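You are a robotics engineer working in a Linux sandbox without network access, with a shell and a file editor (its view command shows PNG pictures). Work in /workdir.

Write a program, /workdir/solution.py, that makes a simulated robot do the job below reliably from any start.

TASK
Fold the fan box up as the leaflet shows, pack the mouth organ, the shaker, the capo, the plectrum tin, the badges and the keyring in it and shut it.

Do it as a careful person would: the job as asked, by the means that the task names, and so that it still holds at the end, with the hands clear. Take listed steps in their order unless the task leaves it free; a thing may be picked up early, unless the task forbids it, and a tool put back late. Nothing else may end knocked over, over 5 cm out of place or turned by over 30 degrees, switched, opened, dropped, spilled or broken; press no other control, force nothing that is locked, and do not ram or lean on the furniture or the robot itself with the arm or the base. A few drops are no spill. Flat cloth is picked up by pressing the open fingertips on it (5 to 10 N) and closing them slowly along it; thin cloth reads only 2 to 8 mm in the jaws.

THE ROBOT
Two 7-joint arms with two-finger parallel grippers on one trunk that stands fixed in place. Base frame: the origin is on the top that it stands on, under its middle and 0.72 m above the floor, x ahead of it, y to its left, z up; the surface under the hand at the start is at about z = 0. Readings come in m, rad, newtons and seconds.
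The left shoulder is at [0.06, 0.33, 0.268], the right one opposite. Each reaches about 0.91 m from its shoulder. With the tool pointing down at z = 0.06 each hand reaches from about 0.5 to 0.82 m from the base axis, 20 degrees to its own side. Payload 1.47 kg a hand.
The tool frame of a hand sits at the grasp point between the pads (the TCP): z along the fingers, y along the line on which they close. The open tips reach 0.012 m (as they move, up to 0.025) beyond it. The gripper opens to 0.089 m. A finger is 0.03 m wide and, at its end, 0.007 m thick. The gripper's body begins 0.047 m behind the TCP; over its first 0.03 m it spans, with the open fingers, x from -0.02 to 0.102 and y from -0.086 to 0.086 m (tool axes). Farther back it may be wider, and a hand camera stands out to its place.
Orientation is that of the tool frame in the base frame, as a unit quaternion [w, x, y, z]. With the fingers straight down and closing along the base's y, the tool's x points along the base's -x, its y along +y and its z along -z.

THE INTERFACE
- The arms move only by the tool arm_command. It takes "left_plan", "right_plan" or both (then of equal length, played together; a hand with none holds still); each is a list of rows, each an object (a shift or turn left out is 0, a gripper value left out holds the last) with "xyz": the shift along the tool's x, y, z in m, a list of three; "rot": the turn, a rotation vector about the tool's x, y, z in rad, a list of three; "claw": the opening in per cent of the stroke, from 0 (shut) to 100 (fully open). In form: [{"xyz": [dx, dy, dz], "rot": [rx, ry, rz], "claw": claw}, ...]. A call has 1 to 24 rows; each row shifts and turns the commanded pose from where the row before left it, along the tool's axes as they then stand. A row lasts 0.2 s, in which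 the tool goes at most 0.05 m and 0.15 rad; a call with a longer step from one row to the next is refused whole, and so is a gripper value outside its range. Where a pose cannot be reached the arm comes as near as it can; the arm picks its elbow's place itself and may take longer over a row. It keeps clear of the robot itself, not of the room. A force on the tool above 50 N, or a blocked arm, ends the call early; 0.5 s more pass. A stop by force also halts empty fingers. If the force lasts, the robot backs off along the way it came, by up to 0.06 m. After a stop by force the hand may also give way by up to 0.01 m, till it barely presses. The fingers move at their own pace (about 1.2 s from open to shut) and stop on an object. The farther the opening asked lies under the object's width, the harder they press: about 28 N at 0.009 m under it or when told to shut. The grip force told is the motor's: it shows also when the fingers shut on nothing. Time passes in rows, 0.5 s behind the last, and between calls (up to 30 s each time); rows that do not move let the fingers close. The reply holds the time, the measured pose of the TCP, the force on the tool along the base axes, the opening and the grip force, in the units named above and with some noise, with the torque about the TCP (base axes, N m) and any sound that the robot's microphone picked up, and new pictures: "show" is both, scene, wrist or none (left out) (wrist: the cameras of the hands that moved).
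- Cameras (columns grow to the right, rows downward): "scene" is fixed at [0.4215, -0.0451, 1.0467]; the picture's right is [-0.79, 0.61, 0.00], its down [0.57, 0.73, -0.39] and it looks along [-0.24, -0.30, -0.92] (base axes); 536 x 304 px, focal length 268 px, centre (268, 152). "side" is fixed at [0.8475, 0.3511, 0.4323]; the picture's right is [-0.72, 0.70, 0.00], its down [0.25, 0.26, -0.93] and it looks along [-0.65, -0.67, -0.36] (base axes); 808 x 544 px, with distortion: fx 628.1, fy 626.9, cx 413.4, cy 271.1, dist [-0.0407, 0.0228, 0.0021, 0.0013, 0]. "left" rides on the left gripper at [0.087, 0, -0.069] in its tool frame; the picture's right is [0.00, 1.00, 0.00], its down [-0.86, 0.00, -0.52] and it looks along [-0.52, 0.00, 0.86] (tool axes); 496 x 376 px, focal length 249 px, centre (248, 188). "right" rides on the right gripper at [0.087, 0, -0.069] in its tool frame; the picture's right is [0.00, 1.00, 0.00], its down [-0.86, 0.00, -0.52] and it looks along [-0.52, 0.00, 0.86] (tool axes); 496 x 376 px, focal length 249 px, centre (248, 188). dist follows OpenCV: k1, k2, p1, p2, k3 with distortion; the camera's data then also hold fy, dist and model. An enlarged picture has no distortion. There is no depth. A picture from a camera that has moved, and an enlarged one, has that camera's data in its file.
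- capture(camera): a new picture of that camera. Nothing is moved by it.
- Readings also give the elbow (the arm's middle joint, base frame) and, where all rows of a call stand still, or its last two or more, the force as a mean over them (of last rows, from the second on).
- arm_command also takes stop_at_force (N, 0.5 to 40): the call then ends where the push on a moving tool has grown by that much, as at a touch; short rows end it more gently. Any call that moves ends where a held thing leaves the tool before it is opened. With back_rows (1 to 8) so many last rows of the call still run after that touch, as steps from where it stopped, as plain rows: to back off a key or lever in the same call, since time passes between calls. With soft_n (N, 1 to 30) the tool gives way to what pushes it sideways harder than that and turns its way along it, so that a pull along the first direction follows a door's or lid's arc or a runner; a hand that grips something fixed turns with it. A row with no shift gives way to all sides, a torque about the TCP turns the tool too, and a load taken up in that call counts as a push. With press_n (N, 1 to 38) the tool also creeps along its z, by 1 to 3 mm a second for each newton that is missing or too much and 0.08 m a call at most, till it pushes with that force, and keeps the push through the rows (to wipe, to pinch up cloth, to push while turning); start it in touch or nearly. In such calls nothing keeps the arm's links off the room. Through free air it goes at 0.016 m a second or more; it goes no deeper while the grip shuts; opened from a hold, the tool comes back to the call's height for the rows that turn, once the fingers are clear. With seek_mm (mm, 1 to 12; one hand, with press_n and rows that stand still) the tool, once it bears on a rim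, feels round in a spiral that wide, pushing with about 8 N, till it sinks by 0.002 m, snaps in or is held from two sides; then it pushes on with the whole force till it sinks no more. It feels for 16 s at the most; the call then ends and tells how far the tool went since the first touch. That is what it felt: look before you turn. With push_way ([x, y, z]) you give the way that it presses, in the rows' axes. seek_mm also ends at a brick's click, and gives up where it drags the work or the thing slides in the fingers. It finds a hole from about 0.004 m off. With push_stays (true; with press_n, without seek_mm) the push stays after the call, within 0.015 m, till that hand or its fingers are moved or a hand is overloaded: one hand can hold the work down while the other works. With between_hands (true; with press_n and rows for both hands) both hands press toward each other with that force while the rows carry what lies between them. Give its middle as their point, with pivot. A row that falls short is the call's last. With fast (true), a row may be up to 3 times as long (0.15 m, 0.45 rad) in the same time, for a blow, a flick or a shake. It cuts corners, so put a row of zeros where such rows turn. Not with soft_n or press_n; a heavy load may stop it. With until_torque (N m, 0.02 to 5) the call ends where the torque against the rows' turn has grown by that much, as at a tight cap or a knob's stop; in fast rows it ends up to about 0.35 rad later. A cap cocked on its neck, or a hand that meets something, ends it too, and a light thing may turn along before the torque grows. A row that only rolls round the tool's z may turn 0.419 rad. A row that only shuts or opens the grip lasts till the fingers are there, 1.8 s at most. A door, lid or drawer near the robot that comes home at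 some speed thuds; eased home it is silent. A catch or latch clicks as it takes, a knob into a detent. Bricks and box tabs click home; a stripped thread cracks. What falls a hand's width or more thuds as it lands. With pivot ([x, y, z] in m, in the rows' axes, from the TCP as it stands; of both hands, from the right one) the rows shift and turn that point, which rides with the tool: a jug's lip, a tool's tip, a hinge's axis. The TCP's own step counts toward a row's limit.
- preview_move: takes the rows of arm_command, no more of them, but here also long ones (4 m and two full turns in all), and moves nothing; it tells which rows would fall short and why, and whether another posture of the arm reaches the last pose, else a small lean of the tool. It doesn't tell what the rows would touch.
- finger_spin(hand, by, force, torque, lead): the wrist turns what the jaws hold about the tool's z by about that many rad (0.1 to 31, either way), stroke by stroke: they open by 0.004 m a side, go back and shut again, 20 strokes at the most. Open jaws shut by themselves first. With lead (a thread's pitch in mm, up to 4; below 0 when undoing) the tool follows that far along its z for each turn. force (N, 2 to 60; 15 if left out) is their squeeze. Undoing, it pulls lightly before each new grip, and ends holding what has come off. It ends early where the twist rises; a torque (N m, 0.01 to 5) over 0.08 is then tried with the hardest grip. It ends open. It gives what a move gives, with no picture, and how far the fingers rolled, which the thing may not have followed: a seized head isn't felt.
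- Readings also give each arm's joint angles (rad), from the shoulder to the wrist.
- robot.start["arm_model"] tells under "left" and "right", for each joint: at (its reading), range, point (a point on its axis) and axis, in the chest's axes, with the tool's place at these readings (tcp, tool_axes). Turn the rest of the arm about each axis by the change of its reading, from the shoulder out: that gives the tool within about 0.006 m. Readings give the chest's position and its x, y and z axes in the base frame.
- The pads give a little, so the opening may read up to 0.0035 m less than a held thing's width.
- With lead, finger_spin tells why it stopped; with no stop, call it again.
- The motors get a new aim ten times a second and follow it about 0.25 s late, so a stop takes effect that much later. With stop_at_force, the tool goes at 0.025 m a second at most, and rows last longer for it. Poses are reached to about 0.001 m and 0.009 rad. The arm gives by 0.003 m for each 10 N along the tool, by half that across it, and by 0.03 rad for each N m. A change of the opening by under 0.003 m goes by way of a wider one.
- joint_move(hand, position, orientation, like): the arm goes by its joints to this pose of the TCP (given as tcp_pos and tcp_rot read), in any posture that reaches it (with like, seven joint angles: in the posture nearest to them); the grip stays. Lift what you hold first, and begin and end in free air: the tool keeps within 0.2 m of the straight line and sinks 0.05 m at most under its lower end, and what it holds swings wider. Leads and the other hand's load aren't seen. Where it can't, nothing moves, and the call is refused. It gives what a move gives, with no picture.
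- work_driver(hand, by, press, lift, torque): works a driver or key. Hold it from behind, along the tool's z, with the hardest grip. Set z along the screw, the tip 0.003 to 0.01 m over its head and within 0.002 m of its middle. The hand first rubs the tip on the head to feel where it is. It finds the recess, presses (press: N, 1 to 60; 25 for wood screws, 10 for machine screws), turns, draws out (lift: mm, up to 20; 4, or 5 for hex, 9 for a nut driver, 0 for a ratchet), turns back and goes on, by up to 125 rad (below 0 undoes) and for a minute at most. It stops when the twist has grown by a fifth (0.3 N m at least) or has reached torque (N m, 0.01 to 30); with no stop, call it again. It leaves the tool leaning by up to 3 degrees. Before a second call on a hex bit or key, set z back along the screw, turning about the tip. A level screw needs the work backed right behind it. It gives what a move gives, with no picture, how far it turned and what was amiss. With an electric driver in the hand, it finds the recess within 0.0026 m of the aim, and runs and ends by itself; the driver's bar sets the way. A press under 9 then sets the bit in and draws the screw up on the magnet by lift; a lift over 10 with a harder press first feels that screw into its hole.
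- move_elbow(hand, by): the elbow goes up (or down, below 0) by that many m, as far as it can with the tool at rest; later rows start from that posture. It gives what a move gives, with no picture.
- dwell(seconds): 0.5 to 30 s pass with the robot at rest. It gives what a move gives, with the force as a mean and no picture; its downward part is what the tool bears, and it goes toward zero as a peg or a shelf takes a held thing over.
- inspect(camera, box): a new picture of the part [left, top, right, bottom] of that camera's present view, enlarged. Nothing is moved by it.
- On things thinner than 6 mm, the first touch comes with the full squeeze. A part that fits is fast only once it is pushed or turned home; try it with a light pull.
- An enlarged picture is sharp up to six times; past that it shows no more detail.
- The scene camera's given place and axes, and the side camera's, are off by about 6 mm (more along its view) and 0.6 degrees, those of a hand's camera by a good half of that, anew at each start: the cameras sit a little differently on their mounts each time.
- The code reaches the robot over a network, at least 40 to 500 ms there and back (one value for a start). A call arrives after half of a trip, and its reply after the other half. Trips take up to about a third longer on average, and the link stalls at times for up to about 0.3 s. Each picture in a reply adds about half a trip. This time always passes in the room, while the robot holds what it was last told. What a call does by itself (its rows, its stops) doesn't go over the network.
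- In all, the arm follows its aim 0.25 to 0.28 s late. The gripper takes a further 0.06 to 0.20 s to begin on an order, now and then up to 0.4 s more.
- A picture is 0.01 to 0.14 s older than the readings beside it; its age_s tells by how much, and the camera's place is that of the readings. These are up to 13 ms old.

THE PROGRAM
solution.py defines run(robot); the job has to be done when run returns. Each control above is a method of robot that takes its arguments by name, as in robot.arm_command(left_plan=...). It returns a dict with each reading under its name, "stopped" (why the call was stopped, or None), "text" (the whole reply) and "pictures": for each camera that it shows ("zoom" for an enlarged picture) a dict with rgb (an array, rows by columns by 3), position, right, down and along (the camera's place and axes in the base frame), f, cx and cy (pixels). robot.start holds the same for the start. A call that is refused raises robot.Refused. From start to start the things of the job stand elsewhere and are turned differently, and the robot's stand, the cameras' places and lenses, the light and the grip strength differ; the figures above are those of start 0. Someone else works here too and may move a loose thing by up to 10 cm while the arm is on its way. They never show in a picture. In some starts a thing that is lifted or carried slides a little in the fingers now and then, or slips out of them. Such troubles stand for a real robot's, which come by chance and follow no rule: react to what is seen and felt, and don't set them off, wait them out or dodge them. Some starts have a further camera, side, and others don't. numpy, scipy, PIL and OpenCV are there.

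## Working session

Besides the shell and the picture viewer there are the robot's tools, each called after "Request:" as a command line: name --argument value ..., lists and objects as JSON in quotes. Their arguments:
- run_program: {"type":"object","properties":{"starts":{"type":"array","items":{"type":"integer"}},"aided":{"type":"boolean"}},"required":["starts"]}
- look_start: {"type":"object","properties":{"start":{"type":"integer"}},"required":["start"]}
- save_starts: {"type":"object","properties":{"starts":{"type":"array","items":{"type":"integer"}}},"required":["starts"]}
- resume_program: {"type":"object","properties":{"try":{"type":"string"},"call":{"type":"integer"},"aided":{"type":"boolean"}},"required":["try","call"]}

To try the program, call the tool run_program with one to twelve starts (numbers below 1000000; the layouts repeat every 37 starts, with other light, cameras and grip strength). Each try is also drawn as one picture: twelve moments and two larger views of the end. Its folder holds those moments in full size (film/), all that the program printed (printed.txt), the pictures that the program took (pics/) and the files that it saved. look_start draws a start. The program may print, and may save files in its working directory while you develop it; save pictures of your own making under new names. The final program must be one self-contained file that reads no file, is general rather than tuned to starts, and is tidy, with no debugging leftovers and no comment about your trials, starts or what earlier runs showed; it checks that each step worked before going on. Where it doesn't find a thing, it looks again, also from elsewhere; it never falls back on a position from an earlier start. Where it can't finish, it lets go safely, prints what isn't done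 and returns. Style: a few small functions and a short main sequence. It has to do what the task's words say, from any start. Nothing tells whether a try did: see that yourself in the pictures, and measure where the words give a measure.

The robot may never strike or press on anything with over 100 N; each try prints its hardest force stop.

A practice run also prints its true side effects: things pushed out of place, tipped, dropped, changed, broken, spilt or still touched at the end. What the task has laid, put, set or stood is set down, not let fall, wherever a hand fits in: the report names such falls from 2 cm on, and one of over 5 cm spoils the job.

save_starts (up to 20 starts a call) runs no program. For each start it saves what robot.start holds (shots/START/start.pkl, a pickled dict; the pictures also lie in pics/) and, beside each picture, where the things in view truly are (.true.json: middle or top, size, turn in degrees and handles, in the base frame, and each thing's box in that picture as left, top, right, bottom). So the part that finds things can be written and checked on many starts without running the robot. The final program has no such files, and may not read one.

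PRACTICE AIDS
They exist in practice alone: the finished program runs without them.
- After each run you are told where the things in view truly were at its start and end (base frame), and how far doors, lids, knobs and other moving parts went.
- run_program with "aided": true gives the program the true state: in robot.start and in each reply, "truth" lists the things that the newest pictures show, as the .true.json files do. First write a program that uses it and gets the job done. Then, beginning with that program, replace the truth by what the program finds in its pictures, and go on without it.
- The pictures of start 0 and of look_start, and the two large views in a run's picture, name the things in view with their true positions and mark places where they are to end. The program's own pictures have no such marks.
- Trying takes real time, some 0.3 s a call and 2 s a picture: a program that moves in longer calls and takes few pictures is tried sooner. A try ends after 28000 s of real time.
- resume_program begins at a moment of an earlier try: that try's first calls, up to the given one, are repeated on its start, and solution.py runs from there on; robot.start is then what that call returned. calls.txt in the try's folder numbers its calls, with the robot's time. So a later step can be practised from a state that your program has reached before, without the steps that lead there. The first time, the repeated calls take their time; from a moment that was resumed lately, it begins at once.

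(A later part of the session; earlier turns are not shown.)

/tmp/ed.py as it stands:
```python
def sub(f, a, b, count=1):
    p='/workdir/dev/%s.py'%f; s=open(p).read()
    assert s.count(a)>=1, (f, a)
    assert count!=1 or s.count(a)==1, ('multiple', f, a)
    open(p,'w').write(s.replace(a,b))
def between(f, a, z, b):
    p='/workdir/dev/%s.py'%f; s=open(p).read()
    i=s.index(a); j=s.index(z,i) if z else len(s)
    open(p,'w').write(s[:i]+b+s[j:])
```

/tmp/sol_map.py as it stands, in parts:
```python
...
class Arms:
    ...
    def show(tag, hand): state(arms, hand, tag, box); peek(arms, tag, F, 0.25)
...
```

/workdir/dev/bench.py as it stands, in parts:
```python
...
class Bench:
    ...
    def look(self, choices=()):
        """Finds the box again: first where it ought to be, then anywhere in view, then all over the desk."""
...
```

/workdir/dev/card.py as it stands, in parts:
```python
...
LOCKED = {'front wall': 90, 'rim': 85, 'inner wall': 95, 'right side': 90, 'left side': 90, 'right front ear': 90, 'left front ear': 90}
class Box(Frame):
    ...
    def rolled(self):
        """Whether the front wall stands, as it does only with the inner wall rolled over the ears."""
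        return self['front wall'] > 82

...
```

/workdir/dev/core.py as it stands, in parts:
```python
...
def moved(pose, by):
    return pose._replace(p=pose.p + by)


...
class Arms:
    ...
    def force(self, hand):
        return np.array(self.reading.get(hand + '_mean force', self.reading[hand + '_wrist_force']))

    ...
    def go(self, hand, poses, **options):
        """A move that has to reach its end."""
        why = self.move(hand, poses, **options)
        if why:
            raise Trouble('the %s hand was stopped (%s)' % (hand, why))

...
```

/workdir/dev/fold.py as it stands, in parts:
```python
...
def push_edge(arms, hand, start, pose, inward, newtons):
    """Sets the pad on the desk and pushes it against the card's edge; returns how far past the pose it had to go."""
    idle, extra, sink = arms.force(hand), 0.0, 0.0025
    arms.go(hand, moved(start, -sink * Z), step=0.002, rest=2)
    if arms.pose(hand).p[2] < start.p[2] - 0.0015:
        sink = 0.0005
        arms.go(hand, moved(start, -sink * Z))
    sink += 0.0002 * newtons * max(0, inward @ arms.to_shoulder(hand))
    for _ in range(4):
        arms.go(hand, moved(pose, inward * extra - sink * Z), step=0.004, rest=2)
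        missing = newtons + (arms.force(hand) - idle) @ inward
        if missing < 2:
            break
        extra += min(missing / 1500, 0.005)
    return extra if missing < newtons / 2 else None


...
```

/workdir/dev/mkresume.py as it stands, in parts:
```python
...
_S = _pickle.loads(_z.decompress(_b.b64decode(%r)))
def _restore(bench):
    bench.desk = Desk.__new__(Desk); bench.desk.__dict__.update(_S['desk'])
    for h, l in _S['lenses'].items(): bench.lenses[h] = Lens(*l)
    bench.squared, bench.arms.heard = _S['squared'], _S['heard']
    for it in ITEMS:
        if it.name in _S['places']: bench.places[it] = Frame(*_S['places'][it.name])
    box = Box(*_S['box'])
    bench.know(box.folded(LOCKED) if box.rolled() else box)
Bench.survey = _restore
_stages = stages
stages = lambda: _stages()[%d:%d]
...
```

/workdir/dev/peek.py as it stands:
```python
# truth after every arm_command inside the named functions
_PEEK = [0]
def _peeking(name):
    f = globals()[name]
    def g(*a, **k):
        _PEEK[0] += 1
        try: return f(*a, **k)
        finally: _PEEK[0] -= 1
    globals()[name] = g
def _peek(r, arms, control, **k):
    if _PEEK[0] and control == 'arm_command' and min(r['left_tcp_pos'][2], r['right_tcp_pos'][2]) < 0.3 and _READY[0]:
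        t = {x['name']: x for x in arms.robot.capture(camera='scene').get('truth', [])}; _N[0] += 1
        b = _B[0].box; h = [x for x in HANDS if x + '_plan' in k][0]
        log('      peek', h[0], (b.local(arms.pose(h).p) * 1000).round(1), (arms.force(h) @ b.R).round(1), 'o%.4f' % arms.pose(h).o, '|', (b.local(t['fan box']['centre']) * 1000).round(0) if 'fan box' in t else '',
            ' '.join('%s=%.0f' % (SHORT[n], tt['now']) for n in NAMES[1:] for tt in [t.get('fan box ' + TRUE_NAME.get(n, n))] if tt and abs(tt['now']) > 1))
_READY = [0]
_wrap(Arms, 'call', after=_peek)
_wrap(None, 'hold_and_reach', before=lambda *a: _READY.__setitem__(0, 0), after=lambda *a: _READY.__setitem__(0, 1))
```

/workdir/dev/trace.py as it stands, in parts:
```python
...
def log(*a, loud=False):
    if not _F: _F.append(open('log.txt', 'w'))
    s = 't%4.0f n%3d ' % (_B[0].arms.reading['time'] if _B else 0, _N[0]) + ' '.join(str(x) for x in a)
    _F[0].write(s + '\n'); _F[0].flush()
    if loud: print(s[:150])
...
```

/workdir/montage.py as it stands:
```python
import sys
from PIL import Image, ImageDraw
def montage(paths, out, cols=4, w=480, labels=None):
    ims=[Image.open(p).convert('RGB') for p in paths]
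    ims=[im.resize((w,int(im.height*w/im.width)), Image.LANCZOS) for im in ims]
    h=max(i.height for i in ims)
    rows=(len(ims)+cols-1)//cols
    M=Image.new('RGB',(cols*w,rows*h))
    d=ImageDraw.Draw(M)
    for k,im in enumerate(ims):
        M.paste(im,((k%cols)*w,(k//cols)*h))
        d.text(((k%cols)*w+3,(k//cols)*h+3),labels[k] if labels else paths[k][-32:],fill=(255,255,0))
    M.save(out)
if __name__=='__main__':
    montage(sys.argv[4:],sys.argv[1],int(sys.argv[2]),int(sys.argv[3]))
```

Request:
resume_program --try "057_start0" --call 240 --aided true

```text
start 0: the program ran to its end; ended at 745 s after 140 calls; force stops 0; side effects: none; picture: runs/058_start0/film.png
truly, at the start (base frame, m): fan box middle [0.315, -0.147, 0.002], turned 61.0 degrees; mouth organ middle [0.172, -0.589, 0.019], turned -21.0 degrees; fan box inside top [0.313, -0.146, 0.003], turned 61.0 degrees; shaker middle [0.235, -0.442, 0.018], turned -20.0 degrees; capo middle [0.204, -0.515, 0.017], turned -25.0 degrees; plectrum tin middle [0.274, -0.632, 0.016], turned -26.0 degrees; badges middle [0.336, -0.485, 0.017], turned -23.0 degrees; keyring middle [0.305, -0.558, 0.018], turned -19.0 degrees; lead tester power switch middle [0.025, -0.928, 0.122], turned to -0.0 degrees (shut 0.0, open 50.0); fan box right side middle [0.374, -0.04, 0.002], turned to 0.0 degrees (shut 90.0, open 0.0); fan box right front ear middle [0.477, -0.097, 0.002], turned to -0.0 degrees (shut 90.0, open 0.0); fan box right back ear middle [0.272, 0.017, 0.002], turned to 0.0 degrees (shut 90.0, open 0.0); fan box front wall middle [0.417, -0.204, 0.002], turned to -0.0 degrees (shut 90.0, open 0.0); fan box wall top middle [0.443, -0.218, 0.002], turned to -0.0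 degrees (shut 90.0, open 0.0); fan box back wall middle [0.212, -0.09, 0.002], turned to -0.0 degrees (shut 90.0, open 0.0); fan box inner wall middle [0.468, -0.231, 0.002], turned to 0.0 degrees (shut 90.0, open 0.0)
truly, at the end (base frame, m): fan box middle [0.309, -0.133, 0.002], turned 59.0 degrees; mouth organ middle [0.172, -0.589, 0.019], turned -21.0 degrees; fan box inside top [0.307, -0.132, 0.003], turned 59.0 degrees; shaker middle [0.235, -0.442, 0.018], turned -20.0 degrees; capo middle [0.204, -0.515, 0.017], turned -25.0 degrees; plectrum tin middle [0.274, -0.632, 0.016], turned -26.0 degrees; badges middle [0.336, -0.485, 0.017], turned -23.0 degrees; keyring middle [0.305, -0.558, 0.018], turned -19.0 degrees; fan box inner wall middle [0.458, -0.223, 0.006], turned to -1.5 degrees (shut 90.0, open 0.0); fan box wall top middle [0.434, -0.208, 0.002], turned to 10.3 degrees (shut 90.0, open 0.0); fan box right front ear middle [0.424, -0.12, 0.031], turned to 82.1 degrees (shut 90.0, open 0.0); fan box front wall middle [0.409, -0.194, 0.002], turned to -0.5 degrees (shut 90.0, open 0.0); fan box left front ear middle [0.353, -0.241, 0.029], turned to 79.8 degrees (shut 90.0, open 0.0); fan box right side middle [0.36, -0.048, 0.027], turned to 83.5 degrees (shut 90.0, open 0.0); fan box left side middle [0.258, -0.217, 0.027], turned to 86.5 degrees (shut 90.0, open 0.0); fan box right back ear middle [0.266, -0.024, 0.03], turned to 81.0 degrees (shut 90.0, open 0.0)
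truly, parts that move: lead tester power switch turns from 0 (shut) to 50 (open) degrees: -0 at the start, -0 to -0 on the way, -0 at the end; fan box right side turns from 90 (shut) to 0 (open) degrees: 0 at the start, 0 to 161 on the way, 83.5 at the end; fan box right front ear turns from 90 (shut) to 0 (open) degrees: -0 at the start, -78.4 to 108.8 on the way, 82.1 at the end; fan box right back ear turns from 90 (shut) to 0 (open) degrees: 0 at the start, -78.3 to 91.3 on the way, 81 at the end; fan box front wall turns from 90 (shut) to 0 (open) degrees: -0 at the start, -1.2 to 0.9 on the way, -0.5 at the end; fan box wall top turns from 90 (shut) to 0 (open) degrees: -0 at the start, -0 to 10.3 on the way, 10.3 at the end; fan box back wall turns from 90 (shut) to 0 (open) degrees: -0 at the start, -0.1 to 0.3 on the way, 0.1 at the end; fan box inner wall turns from 90 (shut) to 0 (open) degrees: 0 at the start, -1.6 to 1.2 on the way, -1.5 at the end
t 510 n249 TROUBLE the right hand missed the card
t 537 n265 TROUBLE the right hand missed the card
t 565 n281 TROUBLE the right hand missed the card
t 594 n297 TROUBLE the right hand missed the card
t 623 n313 TROUBLE the right hand missed the card
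t 653 n329 TROUBLE the right hand missed the card
t 682 n345 TROUBLE the right hand missed the card
t 712 n361 TROUBLE the right hand missed the card
t 741 n377 TROUBLE the right hand missed the card
t 743 n379 TROUBLE the right hand missed the card
Stopped, because the right hand missed the card. Not done: inner wall, right side, left side, tabs.
t 745 n380 END real 662
```

```bash
cd /workdir && python3 - <<'E'
exec(open('/tmp/ed.py').read())
between('fold', "    idle, extra, sink = arms.force(hand), 0.0, 0.0025", "    sink += 0.0002", '''    idle, extra = arms.force(hand), 0.0
    for sink in (0.0022, 0.0033, 0.0044):
        arms.go(hand, moved(start, -sink * Z), step=0.002, rest=2)
        if (arms.force(hand) - idle)[2] > 2:
            break
''')
s=open('dev/mkresume.py').read().replace("box.rolled() else box)\n","box.rolled() else box)\n    if not box['lid'] > 3 and not _S['places']: bench.look(stages()[0][0].choices or ())\n"); open('dev/mkresume.py','w').write(s)
E
echo "_peeking('curl'); _peeking('lock'); _peeking('scoop')" > /tmp/p.py; python3 dev/mkresume.py 057_start0 240 3 6 dev/peek.py /tmp/p.py
```

```text
1521 final.py
```

Request:
resume_program --try "057_start0" --call 240 --aided true

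```text
start 0: the program ran to its end; ended at 735 s after 168 calls; force stops 0; side effects: none; picture: runs/059_start0/film.png
truly, at the start (base frame, m): fan box middle [0.315, -0.147, 0.002], turned 61.0 degrees; mouth organ middle [0.172, -0.589, 0.019], turned -21.0 degrees; fan box inside top [0.313, -0.146, 0.003], turned 61.0 degrees; shaker middle [0.235, -0.442, 0.018], turned -20.0 degrees; capo middle [0.204, -0.515, 0.017], turned -25.0 degrees; plectrum tin middle [0.274, -0.632, 0.016], turned -26.0 degrees; badges middle [0.336, -0.485, 0.017], turned -23.0 degrees; keyring middle [0.305, -0.558, 0.018], turned -19.0 degrees; lead tester power switch middle [0.025, -0.928, 0.122], turned to -0.0 degrees (shut 0.0, open 50.0); fan box right side middle [0.374, -0.04, 0.002], turned to 0.0 degrees (shut 90.0, open 0.0); fan box right front ear middle [0.477, -0.097, 0.002], turned to -0.0 degrees (shut 90.0, open 0.0); fan box right back ear middle [0.272, 0.017, 0.002], turned to 0.0 degrees (shut 90.0, open 0.0); fan box front wall middle [0.417, -0.204, 0.002], turned to -0.0 degrees (shut 90.0, open 0.0); fan box wall top middle [0.443, -0.218, 0.002], turned to -0.0 degrees (shut 90.0, open 0.0); fan box back wall middle [0.212, -0.09, 0.002], turned to -0.0 degrees (shut 90.0, open 0.0); fan box inner wall middle [0.468, -0.231, 0.002], turned to 0.0 degrees (shut 90.0, open 0.0)
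truly, at the end (base frame, m): fan box middle [0.309, -0.133, 0.002], turned 59.0 degrees; mouth organ middle [0.172, -0.589, 0.019], turned -21.0 degrees; fan box inside top [0.308, -0.132, 0.003], turned 59.0 degrees; shaker middle [0.235, -0.442, 0.018], turned -20.0 degrees; capo middle [0.204, -0.515, 0.017], turned -25.0 degrees; plectrum tin middle [0.274, -0.632, 0.016], turned -26.0 degrees; badges middle [0.336, -0.485, 0.017], turned -23.0 degrees; keyring middle [0.305, -0.558, 0.018], turned -19.0 degrees; fan box left side middle [0.26, -0.216, 0.027], turned to 90.0 degrees (shut 90.0, open 0.0); fan box left front ear middle [0.351, -0.236, 0.027], turned to 89.6 degrees (shut 90.0, open 0.0); fan box wall top middle [0.385, -0.178, 0.053], turned to 80.7 degrees (shut 90.0, open 0.0); fan box inner wall middle [0.382, -0.176, 0.029], turned to 98.4 degrees (shut 90.0, open 0.0); fan box front wall middle [0.388, -0.18, 0.027], turned to 89.5 degrees (shut 90.0, open 0.0); fan box right back ear middle [0.264, -0.027, 0.027], turned to 80.0 degrees (shut 90.0, open 0.0); fan box left back ear middle [0.192, -0.144, 0.027], turned to 76.2 degrees (shut 90.0, open 0.0); fan box right side middle [0.359, -0.05, 0.027], turned to 90.0 degrees (shut 90.0, open 0.0)
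truly, parts that move: lead tester power switch turns from 0 (shut) to 50 (open) degrees: -0 at the start, -0 to -0 on the way, -0 at the end; fan box right side turns from 90 (shut) to 0 (open) degrees: 0 at the start, 0 to 90.1 on the way, 90 at the end; fan box right front ear turns from 90 (shut) to 0 (open) degrees: -0 at the start, -0 to 92.3 on the way, 89.6 at the end; fan box right back ear turns from 90 (shut) to 0 (open) degrees: 0 at the start, 0 to 81 on the way, 80 at the end; fan box front wall turns from 90 (shut) to 0 (open) degrees: -0 at the start, -0.5 to 90.6 on the way, 89.5 at the end; fan box wall top turns from 90 (shut) to 0 (open) degrees: -0 at the start, -0 to 98.3 on the way, 80.7 at the end; fan box back wall turns from 90 (shut) to 0 (open) degrees: -0 at the start, -0.1 to 3.2 on the way, -0 at the end; fan box inner wall turns from 90 (shut) to 0 (open) degrees: 0 at the start, -1.5 to 99.2 on the way, 98.4 at the end
t 735 n408 END real 304
```

```bash
cd /workdir; grep -v "check\|route\|left the tool" runs/059_start0/log.txt | cut -c1-170 | sed 's/ rbe=[0-9/]*//; s/ lbe=[0-9/]*//' | head -90
```

```text
t 495 n240   box (0.3071, -0.1303, 59.5)   fw=44 rs=82 rfe=80 ls=85 lfe=80
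t 500 n244   box (0.3080, -0.1327, 59.2) agree 0.91 err [-1.   0.3] 0.2 rim=6/10 rs=83/84 rfe=81/82 ls=88/86 lfe=79/80
t 500 n244 STAGE ['front wall'] real 11
t 500 n244   plan right 3 12 room 0.044
t 533 n261       peek r [  -0.4 -165.7   25. ] [ 0.   0.1 -0.2] o0.0854 | [-1. -2.  2.] rim=10 iw=-2 rfe=82 lfe=80
t 535 n263       peek r [   0.2 -165.8   17.7] [-1.2 -0.   2.8] o0.0857 | [-1. -2.  2.] rim=10 iw=-2 rfe=82 lfe=80
t 538 n265       peek r [   1.1 -155.5   17.9] [ -0.6 -13.    1.4] o0.0879 | [-1. -2.  2.] rim=11 rfe=82 lfe=80
t 538 n265     edge 0.0 [10.89 -7.19  1.4 ]
t 542 n267       peek r [   0.8 -118.2   93.1] [ 0.6 -3.4  1. ] o0.0861 | [-1. -2.  6.] fw=21 rim=35 iw=12 bw=3 rfe=82 lfe=80
t 543 n269       peek r [  -0.5 -171.1   45.2] [0.3 0.2 0.8] o0.0854 | [-1. -2.  2.] fw=5 rim=15 rfe=82 lfe=80
t 545 n271       peek r [   0.7 -165.4   24.9] [-0.6  0.6  0.1] o0.0854 | [-1. -2.  2.] fw=5 rim=15 rfe=82 lfe=80
t 547 n273       peek r [   2.1 -151.9   21.1] [ 0.9 -4.9  0.7] o0.0863 | [-1. -2.  2.] fw=6 rim=16 iw=1 rfe=82 lfe=80
t 552 n275       peek r [  0.7 -42.6  98.4] [ 0.4 -1.1  3.1] o0.0860 | [-1. -2.  2.] fw=85 rim=27 iw=7 rfe=89 lfe=89
t 553 n277       peek r [  0.7 -76.   98. ] [ 0.1 -0.5 -0.4] o0.0848 | [-1. -2.  2.] fw=65 rim=19 iw=3 rfe=85 lfe=85
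t 554 n279       peek r [  0.6 -82.8 151. ] [0.5 0.2 0.2] o0.0848 | [-1. -2.  2.] fw=42 rim=15 iw=1 rfe=82
t 564 n284   box (0.3087, -0.1315, 59.0) agree 0.92 err [-1.3  1.5] -0.0 fw=42/41 rim=11/15 rs=82/83 rfe=80 ls=85/84 lfe=78/80
t 564 n284 STAGE ['inner wall'] real 83
t 564 n284   plan right 2 None room 0.076
t 583 n293       peek r [  -0.1 -145.6   61. ] [-0.3 -0.2  0. ] o0.0033 | [-0. -0.  2.] fw=42 rim=16 iw=1 rs=83 rfe=82 ls=84 lfe=80
t 588 n295       peek r [  -0.3 -136.9   61.5] [-0.6  0.1 -0.1] o0.0033 | [-2.  1.  3.] fw=36 rim=43 iw=2 rs=83 rfe=82 ls=84 lfe=80
t 590 n297       peek r [  -0.3 -136.8   61.2] [ 0.1 -0.2  0.1] o0.0496 | [-1.  1.  2.] fw=36 rim=43 iw=1 rs=83 rfe=82 ls=84 lfe=80
t 591 n299       peek r [  32.6 -151.   148.9] [-0.2  0.1 -0.6] o0.0496 | [-1.  1.  2.] fw=36 rim=43 iw=1 rs=83 rfe=82 ls=84 lfe=80
t 597 n303   box (0.3060, -0.1311, 59.2) agree 0.92 err [-1.   0.9] 0.2 fw=34/36 rim=43/43 rs=82/83 rfe=80 ls=85/84 lfe=77/80
t 597 n303 STAGE ['right side', 'left side'] real 122
t 597 n303   plan left 3 None room 0.095
t 625 n317   box (0.3066, -0.1299, 59.1) agree 0.94 err [-1.4  1.1] 0.1 fw=34/36 rim=43/43 rs=88/90 rfe=84 ls=85/84 lfe=78/80
t 625 n317   plan left 0 None room 0.056
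t 647 n330   box (0.3068, -0.1299, 59.2) agree 0.95 err [-1.2  1.1] 0.2 fw=33/36 rim=43/43 rs=89/90 rfe=84 ls=92/90 lfe=82/86
t 647 n330 STAGE ['tabs'] real 170
t 647 n330   plan right 0 22 room 0.031
t 677 n347       peek r [  -0.2 -116.9   78.2] [ 0.4 -1.   0. ] o0.0496 | [-0. -2.  3.] fw=74 rim=55 iw=2 rfe=88 lfe=88
t 679 n349       peek r [ -0.1 -98.7  80.1] [-0.  -2.3  0.4] o0.0502 | [-0. -2.  3.] fw=85 rim=52 iw=3 rfe=89 lfe=89
t 680 n351       peek r [ -0.2 -91.7  78.7] [-0.1 -1.4  0.4] o0.0458 | [-0. -2.  2.] fw=90 rim=56 iw=2 rfe=90 lfe=90
t 682 n353       peek r [  0.4 -88.3  75.7] [-0.2 -0.7  1.2] o0.0431 | [-0. -2.  2.] fw=89 rim=69 iw=4 rfe=90 lfe=90
t 684 n355       peek r [  0.3 -85.6  73.2] [-0.1 -0.3  2.4] o0.0390 | [-0. -2.  2.] fw=89 rim=80 iw=6 rfe=90 lfe=90
t 686 n357       peek r [  0.4 -82.4  70.3] [-0.2  0.2  3.4] o0.0363 | [-0. -2.  2.] fw=88 rim=91 iw=9 rfe=90 lfe=90
t 689 n359       peek r [  0.7 -79.3  68.9] [ 0.1 -3.3  4. ] o0.0317 | [-0. -2.  2.] fw=90 rim=97 iw=13 rfe=90 lfe=90
t 690 n361       peek r [  0.6 -79.2  66.8] [-2.3  0.   5.6] o0.0317 | [-0. -2.  2.] fw=90 rim=98 iw=16 rfe=90 lfe=90
t 692 n363       peek r [  1.  -79.7  64.3] [-1.2  1.9  7.5] o0.0295 | [-0. -2.  2.] fw=90 rim=98 iw=22 rfe=90 lfe=90
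t 693 n365       peek r [  0.8 -80.   63.5] [1.2 2.  6.7] o0.0288 | [-0. -2.  2.] fw=90 rim=98 iw=24 rfe=90 lfe=90
t 695 n367       peek r [  1.4 -81.1  60.8] [-1.1  3.   8.6] o0.0270 | [-0. -2.  2.] fw=90 rim=98 iw=33 rfe=90 lfe=90
t 696 n369       peek r [  0.6 -82.   60.8] [0.9 1.  4. ] o0.0270 | [-1. -3.  2.] fw=90 rim=98 iw=33 rfe=90 lfe=90
t 698 n371       peek r [  1.1 -83.7  59.4] [-1.   1.9  9.3] o0.0384 | [-0. -5.  2.] fw=90 rim=97 iw=34 rfe=90 lfe=90
t 699 n373       peek r [  1.1 -84.7  56.5] [-0.7 -1.2  9.8] o0.0256 | [-1. -4.  2.] fw=90 rim=98 iw=42 rfe=90 lfe=90
t 701 n375       peek r [  1.6 -82.5  49.1] [ 0.1 -2.   8.7] o0.0260 | [-1. -3.  2.] fw=90 rim=98 iw=50 rfe=90 lfe=90
t 702 n377       peek r [  1.  -82.1  43. ] [ 0.5 -2.   7.7] o0.0260 | [-1. -2.  2.] fw=90 rim=98 iw=55 rfe=90 lfe=90
t 704 n379       peek r [ -0.6 -80.9  40.8] [-0.7  0.6  1.3] o0.0308 | [-2. -3.  2.] fw=90 rim=98 iw=59 rfe=90 lfe=90
t 706 n381       peek l [-30.1 149.2 159.6] [ 0.1 -0.2 -0.3] o0.0000 | [-2. -3.  2.] fw=90 rim=98 iw=59 rs=90 rfe=90 ls=90 lfe=90
t 708 n383       peek r [  0.7 -90.2  42.2] [-1.2 -0.3  6.2] o0.0248 | [-2. -9.  2.] fw=91 rim=82 iw=81 rs=90 rfe=92 ls=90 lfe=92
t 710 n385       peek r [  0.9 -91.   42.6] [-1.1 -1.8  6.8] o0.0202 | [-2. -7.  2.] fw=91 rim=72 iw=98 rs=90 rfe=92 ls=90 lfe=92
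t 712 n387       peek r [  1.  -91.1  43.1] [-0.1 -0.3  1.1] o0.0300 | [-1. -4.  2.] fw=90 rim=80 iw=99 rs=90 rfe=90 ls=90 lfe=90
t 714 n389       peek r [ -0.7 -78.6  97.6] [-0.3 -0.2 -0.2] o0.0300 | [-1. -4.  2.] fw=90 rim=80 iw=99 rs=90 rfe=90 ls=90 lfe=90
t 716 n391       peek r [ -0.8 -78.5  97.4] [-0.1  0.3  0.1] o0.0000 | [-1. -4.  2.] fw=90 rim=80 iw=99 rs=90 rfe=90 ls=90 lfe=90
t 717 n393       peek r [ -0.2 -79.4  85.5] [-0.2 -0.2 -0.2] o0.0000 | [-1. -4.  2.] fw=90 rim=80 iw=99 rs=90 rfe=90 ls=90 lfe=90
t 720 n394       heard: click, click
t 720 n395       peek r [ -0.4 -81.7  77.8] [-0.9  1.1  5.6] o0.0000 | [-1. -4.  2.] fw=90 rim=81 iw=98 rs=90 rfe=90 ls=90 lfe=90
t 722 n397       peek r [ -0.3 -81.8  77.4] [-1.7  1.6  8.8] o0.0000 | [-1. -4.  2.] fw=90 rim=81 iw=98 rs=90 rfe=90 ls=90 lfe=90
t 723 n399       peek r [ -0.4 -81.9  77.4] [-0.5  2.3  8.3] o0.0000 | [-1. -4.  2.] fw=90 rim=81 iw=98 rs=90 rfe=90 ls=90 lfe=90
t 725 n401       peek r [ -0.3 -82.3  77.1] [-1.3  2.1  9.9] o0.0000 | [-1. -4.  2.] fw=90 rim=81 iw=98 rs=90 rfe=90 ls=90 lfe=90
t 726 n403       peek r [ -0.9 -67.2 152.6] [-0.4 -0.3 -0.1] o0.0000 | [-1. -3.  2.] fw=90 rim=81 iw=98 rs=90 rfe=90 lfe=90
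t 735 n408   box (0.3085, -0.1315, 59.5) agree 0.79 err [-0.5  1.5] 0.5 fw=90/90 rim=85/81 iw=95/98 rs=90/90 rfe=90 ls=90/90 lfe=90/90
t 735 n408 END real 304
```

```bash
cd /workdir && tail -3 runs/059_start0/calls.txt; echo "_peeking('raise_back')" > /tmp/p.py; python3 dev/mkresume.py 059_start0 408 7 16 dev/peek.py /tmp/p.py
```

```text
406 734.6 s joint_move
407 734.8 s capture
408 735.2 s capture
1521 final.py
```

Request:
resume_program --try "059_start0" --call 408 --aided true

```text
start 0: the program ran to its end; ended at 1997 s after 562 calls; force stops 1, the hardest at 50 N; side effects: none; picture: runs/060_start0/film.png
truly, at the start (base frame, m): fan box middle [0.315, -0.147, 0.002], turned 61.0 degrees; mouth organ middle [0.172, -0.589, 0.019], turned -21.0 degrees; fan box inside top [0.313, -0.146, 0.003], turned 61.0 degrees; shaker middle [0.235, -0.442, 0.018], turned -20.0 degrees; capo middle [0.204, -0.515, 0.017], turned -25.0 degrees; plectrum tin middle [0.274, -0.632, 0.016], turned -26.0 degrees; badges middle [0.336, -0.485, 0.017], turned -23.0 degrees; keyring middle [0.305, -0.558, 0.018], turned -19.0 degrees; lead tester power switch middle [0.025, -0.928, 0.122], turned to -0.0 degrees (shut 0.0, open 50.0); fan box right side middle [0.374, -0.04, 0.002], turned to 0.0 degrees (shut 90.0, open 0.0); fan box right front ear middle [0.477, -0.097, 0.002], turned to -0.0 degrees (shut 90.0, open 0.0); fan box right back ear middle [0.272, 0.017, 0.002], turned to 0.0 degrees (shut 90.0, open 0.0); fan box front wall middle [0.417, -0.204, 0.002], turned to -0.0 degrees (shut 90.0, open 0.0); fan box wall top middle [0.443, -0.218, 0.002], turned to -0.0 degrees (shut 90.0, open 0.0); fan box back wall middle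 [0.212, -0.09, 0.002], turned to -0.0 degrees (shut 90.0, open 0.0); fan box inner wall middle [0.468, -0.231, 0.002], turned to 0.0 degrees (shut 90.0, open 0.0)
truly, at the end (base frame, m): fan box middle [0.34, -0.155, 0.002], turned -7.0 degrees; mouth organ middle [0.288, -0.116, 0.014], turned 83.0 degrees; fan box inside top [0.34, -0.153, 0.003], turned -7.0 degrees; shaker middle [0.335, -0.192, 0.013], turned 84.0 degrees; capo middle [0.341, -0.12, 0.012], turned -96.0 degrees; plectrum tin middle [0.385, -0.197, 0.011], turned -7.0 degrees; badges middle [0.396, -0.143, 0.012], turned 88.0 degrees; keyring middle [0.278, -0.195, 0.013], turned 82.0 degrees; fan box lid flap middle [0.354, -0.04, 0.192], turned to 82.1 degrees (shut 90.0, open 0.0); fan box wall top middle [0.329, -0.243, 0.053], turned to 79.0 degrees (shut 90.0, open 0.0); fan box inner wall middle [0.33, -0.239, 0.029], turned to 100.0 degrees (shut 90.0, open 0.0); fan box front wall middle [0.329, -0.246, 0.027], turned to 89.5 degrees (shut 90.0, open 0.0); fan box right lid wing middle [0.442, -0.048, 0.106], turned to 101.1 degrees (shut 90.0, open 0.0); fan box lid middle [0.357, -0.017, 0.104], turned to 73.7 degrees (shut 90.0, open 0.0); fan box right front ear middle [0.396, -0.251, 0.027], turned to 89.6 degrees (shut 90.0, open 0.0); fan box left front ear middle [0.262, -0.234, 0.028], turned to 89.6 degrees (shut 90.0, open 0.0)
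truly, parts that move: lead tester power switch turns from 0 (shut) to 50 (open) degrees: -0 at the start, -0 to -0 on the way, -0 at the end; fan box right side turns from 90 (shut) to 0 (open) degrees: 0 at the start, 0 to 90.2 on the way, 89.5 at the end; fan box right front ear turns from 90 (shut) to 0 (open) degrees: -0 at the start, -0 to 92.1 on the way, 89.6 at the end; fan box right back ear turns from 90 (shut) to 0 (open) degrees: 0 at the start, 0 to 165.6 on the way, 99.5 at the end; fan box front wall turns from 90 (shut) to 0 (open) degrees: -0 at the start, -0.5 to 90.6 on the way, 89.5 at the end; fan box wall top turns from 90 (shut) to 0 (open) degrees: -0 at the start, -0 to 98.4 on the way, 79 at the end; fan box back wall turns from 90 (shut) to 0 (open) degrees: -0 at the start, -0.2 to 71.5 on the way, 17.5 at the end; fan box inner wall turns from 90 (shut) to 0 (open) degrees: 0 at the start, -1.5 to 101.8 on the way, 100 at the end
t1074 n597 TROUBLE the left hand was stopped (stopped in row 18 (right hand): the force on the tool passed its limit at 50 N (the readings are from af
t1400 n748 TROUBLE the lid jams
t1994 n969 TROUBLE the lid jams
Stopped, because the lid jams. Not done: lid.
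t1997 n970 END real 1702
```

```bash
cd /workdir; cat > show.sh <<'E'
#!/bin/bash
# show.sh RUN [from n] [to n]
grep -v "check\|route\|left the tool" /workdir/runs/$1/log.txt | awk -v a=${2:-0} -v b=${3:-99999} '{n=substr($0,8,4)+0} n>=a&&n<=b' | sed -E 's/ (rbe|lbe)=[0-9/]*//g; s/ fw=90[0-9/]* rim=85[0-9/]* iw=95[0-9/]* rs=90[0-9/]* rfe=90[0-9/]* ls=90[0-9/]* lfe=90[0-9/]*/ LOCKED/; s/ fw=(89|90) rim=8[0-9] iw=9[0-9]//; s/ (rs|ls|rfe|lfe)=90\b//g' | cut -c1-${W:-170}
E
chmod +x show.sh; ./show.sh 060_start0 | head -120
```

```text
t 735 n408   box (0.3085, -0.1315, 59.5)   LOCKED
t 740 n412   box (0.3095, -0.1314, 60.1) agree 0.79 err [-0.5  1.6] 0.1 LOCKED
t 740 n412 STAGE ['right wing', 'left wing'] real 232
t 740 n412   station ['right wing', 'left wing', 'flap'] 0.023 (0.3800, -0.1600, 10.1) real 235
t 770 n427   box (0.3800, -0.1595, 10.1) agree 0.88 err [-0.   1.5] 0.1 LOCKED
t 770 n427   plan left 6 61 room 0.023
t 816 n452     edge 0.0 [-15.33  -2.92   9.95]
t 857 n477   box (0.3786, -0.1602, 9.8) agree 0.86 err [-0.4  1.8] -0.2 LOCKED lw=104
t 857 n477   plan left 15 112 room 0.023
t 896 n498     edge 0.0048 [15.52  2.82  0.31]
t 936 n523   box (0.3783, -0.1606, 10.2) agree 0.81 err [-0.7  2.4] 0.2 fw=90/89 rim=85/87 iw=95/92/90 rw=100/101/90/90 lw=104
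t 936 n523 STAGE ['flap'] real 467
t 936 n523   plan left 12 101 room 0.035
t 977 n543     edge 0.0035 [-1.16 16.34 11.75]
t1001 n556   box (0.3804, -0.1654, 11.2) agree 0.83 err [-0.6 -0.4] 0.2 fw=90/89 rim=85/87 iw=95/92 flap=38/90 rw=100/101/90/90 lw=105
t1001 n556 STAGE ['back wall'] real 552
t1001 n556   station ['back wall', 'mouth organ', 'shaker'] 0.035 (0.3400, 0.0000, 11.2) real 553
t1030 n571   box (0.3403, 0.0008, 11.4) agree 0.85 err [-0.7  0.8] 0.4 fw=90/89 rim=85/87 iw=95/92 flap=42/90 rw=100/101/90/90 lw=104
t1030 n571   plan left 2 16 room 0.036
t1061 n591       peek l [  0.4 316.   44.9] [1.5 3.1 1.4] o0.0308 | [1. 0. 2.] iw=92 flap=70 lw=101
t1063 n593       peek l [ -0.6 315.5  44.3] [-0.1  1.5  1.4] o0.0026 | [1. 0. 2.] iw=92 flap=90 lw=101
t1069 n595       peek l [  0.1 172.9 238. ] [ -0.2  -3.  -14.8] o0.0034 | [1. 3. 6.] rim=80 iw=99 bw=23 lid=48 flap=37 ls=88
t1074 n596       stopped ['left_plan'] stopped in row 18 (right hand): the force on the tool passed its limit at 50 N (the readings are from after the stop); the commande
t1074 n597       peek l [  2.1  11.8 253.3] [ 3.3 10.6 -6. ] o0.0046 | [ 16. -15.   9.] iw=101 bw=71 lid=35 flap=32 ls=88 lw=44
t1074 n597 TROUBLE the left hand was stopped (stopped in row 18 (right hand): the force on the tool passed its limit at 50 N (the readings are from after the stop); the c
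t1077 n599       peek l [  2.   11.9 253.1] [-0.3  0.8 -0.6] o0.0856 | [ 15. -14.   8.] fw=90 rim=78 iw=101 bw=17 ls=88
t1078 n600       left hand out of reach, approached as far as the arm can: row 2 (row 2: the arm is stretched; short by 0.005 m and 0.0 rad)
t1088 n606   box (0.3504, -0.0107, -0.7) agree 0.70 err [-0.6 -0.7] 0.3 fw=90/90 rim=85/78 iw=95/101 bw=19 lid=26/15 flap=-2/44 rw=101/101/90 lw=97/74
t1088 n606 STAGE ['mouth organ'] real 680
t1104 n609     item mouth organ 0.83 (0.1730, -0.5890, 159.0) [0.172, -0.589, 0.019] -21.0
t1104 n609     item shaker 0.83 (0.2345, -0.4420, 162.0) [0.235, -0.442, 0.018] -20.0
t1104 n609     item capo 0.79 (0.2045, -0.5155, 156.0) [0.204, -0.515, 0.017] -25.0
t1104 n609     item plectrum tin 0.90 (0.2735, -0.6295, 153.0) [0.274, -0.632, 0.016] -26.0
t1104 n609     item badges 0.80 (0.3350, -0.4840, 0.0) [0.336, -0.485, 0.017] -23.0
t1104 n609     item keyring 0.96 (0.3050, -0.5575, 162.0) [0.305, -0.558, 0.018] -19.0
t1104 n609   station ['mouth organ', 'shaker', 'capo'] 0.039 (0.3400, 0.0400, 9.3) real 705
t1147 n625   box (0.3383, 0.0394, 9.6) agree 0.74 err [ 0.3 -0.6] 0.6 fw=90/90 rim=85/79 iw=95/100 bw=8 lid=38/15 flap=-2/44 rw=98/101/90 lw=86/74
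t1147 n625   take mouth organ right 1 room 0.040
t1155 n629     item mouth organ 0.82 (0.1730, -0.5890, 159.0) [0.172, -0.589, 0.019] -21.0
t1173 n636       stopped ['right_plan'] stopped in row 1 (right hand): the force on the tool changed by as much as was asked; the commanded pose now lies on the row's lin
t1176 n639   box (0.3389, 0.0405, 9.5) agree 0.74 err [0.9 0.5] 0.5 fw=90/90 rim=85/79 iw=95/100 bw=8/18 lid=38 rw=98/88/90 lw=86/74
t1176 n639     item mouth organ 0.83 (0.2797, 0.0565, 99.0) [0.28, 0.057, 0.014] 100.0
t1176 n639 STAGE ['shaker'] real 777
t1176 n639   take shaker right 11 room 0.039
t1184 n643     item shaker 0.76 (0.2375, -0.4420, 159.0) [0.235, -0.442, 0.018] -20.0
t1200 n650       stopped ['right_plan'] stopped in row 1 (right hand): the force on the tool changed by as much as was asked; the commanded pose now lies on the row's lin
t1204 n653   box (0.3396, 0.0322, 9.4) agree 0.58 err [ 1.6 -7.8] 0.4 fw=90/90 rim=85/79 iw=95/100 bw=8/18 lid=38/89/90 rw=98/89/90 lw=86
t1204 n653     item shaker 0.89 (0.3421, 0.0029, 99.0) [0.342, 0.002, 0.013] 99.0
t1204 n653 STAGE ['capo'] real 806
t1204 n653   take capo right 10 room 0.037
t1212 n657     item capo 0.76 (0.2045, -0.5155, 153.0) [0.204, -0.515, 0.017] -25.0
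t1228 n664       stopped ['right_plan'] stopped in row 1 (right hand): the force on the tool changed by as much as was asked; the commanded pose now lies on the row's lin
t1231 n667   box (0.3392, 0.0394, 9.6) agree 0.77 err [ 1.2 -0.6] 0.6 fw=90/90 rim=85/79 iw=95/100 bw=8/18 lid=38/89/90 rw=98/89/90 lw=86
t1231 n667     item capo 0.50 (0.3306, 0.0708, 99.0) [0.33, 0.071, 0.022] -80.0
t1235 n670     item capo 0.39 (0.2855, -0.5890, 162.0) [0.33, 0.071, 0.022] -80.0
t1243 n673     item capo 0.82 (0.3302, 0.0709, 99.0) [0.33, 0.071, 0.022] -80.0
t1243 n673 STAGE ['plectrum tin'] real 847
t1243 n673   take plectrum tin right 9 room 0.063
t1255 n679     item plectrum tin 0.87 (0.2750, -0.6325, 153.0) [0.274, -0.632, 0.016] -26.0
t1272 n686       stopped ['right_plan'] stopped in row 1 (right hand): the force on the tool changed by as much as was asked; the commanded pose now lies on the row's lin
t1275 n689   box (0.3379, 0.0402, 9.3) agree 0.76 err [-0.1  0.2] 0.3 fw=90/90 rim=85/79 iw=95/100 bw=8 lid=38/89/90 rw=98/89/90 lw=86
t1275 n689     item plectrum tin 0.85 (0.3963, 0.0123, 9.0) [0.393, 0.01, 0.011] 10.0
t1275 n689 STAGE ['badges'] real 874
t1275 n689   take badges right 17 room 0.040
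t1283 n693     item badges 0.54 (0.3365, -0.4840, 0.0) [0.336, -0.485, 0.017] -23.0
t1300 n700       stopped ['right_plan'] stopped in row 1 (right hand): the force on the tool changed by as much as was asked; the commanded pose now lies on the row's lin
t1303 n703   box (0.3386, 0.0399, 9.1) agree 0.52 err [ 0.6 -0.1] 0.1 fw=90/90 rim=85/79 iw=95/100 bw=8/18 lid=38/89/90 rw=98/101 lw=86
t1303 n703     item badges 0.40 (0.3802, 0.0775, 0.0) [0.384, 0.078, 0.012] 121.0
t1311 n706     item badges 0.21 (0.0620, -0.4285, 0.0) [0.384, 0.078, 0.012] 121.0
t1314 n708     item badges 0.79 (0.3836, 0.0774, 0.0) [0.384, 0.078, 0.012] 121.0
t1314 n708 STAGE ['keyring'] real 910
t1314 n708   take keyring right 9 room 0.049
t1324 n714     item keyring 0.73 (0.3050, -0.5575, 162.0) [0.305, -0.558, 0.018] -19.0
t1341 n721       stopped ['right_plan'] stopped in row 1 (right hand): the force on the tool changed by as much as was asked; the commanded pose now lies on the row's lin
t1345 n724   box (0.3380, 0.0407, 9.3) agree 0.56 err [0.  0.7] 0.3 fw=90/90 rim=85/79 iw=95/100 bw=8 lid=38/89/90 rw=98/89/90 lw=86
t1345 n724     item keyring 0.93 (0.2920, -0.0185, 99.0) [0.292, -0.02, 0.013] 99.0
t1345 n724 STAGE ['lid'] real 940
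t1400 n748 TROUBLE the lid jams
t1409 n756   box (0.3519, -0.0855, 6.7) agree 0.70 err [-0.1 -0.5] -0.3 fw=90 rim=85/79 iw=95 bw=16/18 lid=75/74 flap=84/83 rw=102/101 lw=90/54
t1484 n785   box (0.3514, -0.1254, 4.6) agree 0.77 err [-0.6 -0.4] -0.4 fw=90/90 rim=85/79 iw=95/100 bw=10 lid=80/74 flap=86/82/90 rw=100/101 lw=88/49
t1562 n814   box (0.3502, -0.1637, 2.2) agree 0.78 err [-0.8 -0.7] 0.2 fw=90/90 rim=85/79 iw=95/100 bw=9 lid=80/74 flap=87/82/90 rw=100/101 lw=86/49
t1562 n814   station ['lid'] 0.022 (0.3600, 0.0400, -7.8) real 1210
t1611 n829   box (0.3571, 0.0398, -7.6) agree 0.81 err [-1.9 -0.2] 0.4 fw=90/90 rim=85/79 iw=95/100 bw=13 lid=72/71 flap=86/82/90 rw=96/100 lw=65/49
t1674 n858   box (0.3537, -0.0020, 353.6) agree 0.77 err [-2.3 -1. ] 0.6 fw=90/90 rim=85/79 iw=95/100 bw=9 lid=80/74 flap=86/82/90 rw=97/101 lw=34/44
t1760 n887   box (0.3521, -0.0409, -4.8) agree 0.75 err [-1.9  0.1] 0.2 fw=90/90 rim=85/79 iw=95/100 bw=15 lid=74/73 flap=83/82/90 rw=98/101 lw=35/42
t1841 n916   box (0.3488, -0.0786, 355.2) agree 0.75 err [-1.2 -0.6] 0.2 fw=90/90 rim=85/79 iw=95/100 bw=16 lid=75/74 flap=83/82/90 rw=97/101 lw=35/42
t1922 n945   box (0.3464, -0.1174, 354.6) agree 0.76 err [-1.6 -0.4] 0.6 fw=90/90 rim=85/79 iw=95/100 bw=15 lid=75/74 flap=83/82/90 rw=97/101 lw=35/42
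t1994 n969 TROUBLE the lid jams
t1997 n970 END real 1702
```

```bash
cd /workdir && python3 montage.py /tmp/m.png 2 992 runs/060_start0/0556_look.jpg runs/060_start0/0606_look.jpg runs/060_start0/0625_look.jpg runs/060_start0/0756_look.jpg runs/060_start0/0653_look.jpg runs/060_start0/0724_look.jpg
```

```text
(no output)
```

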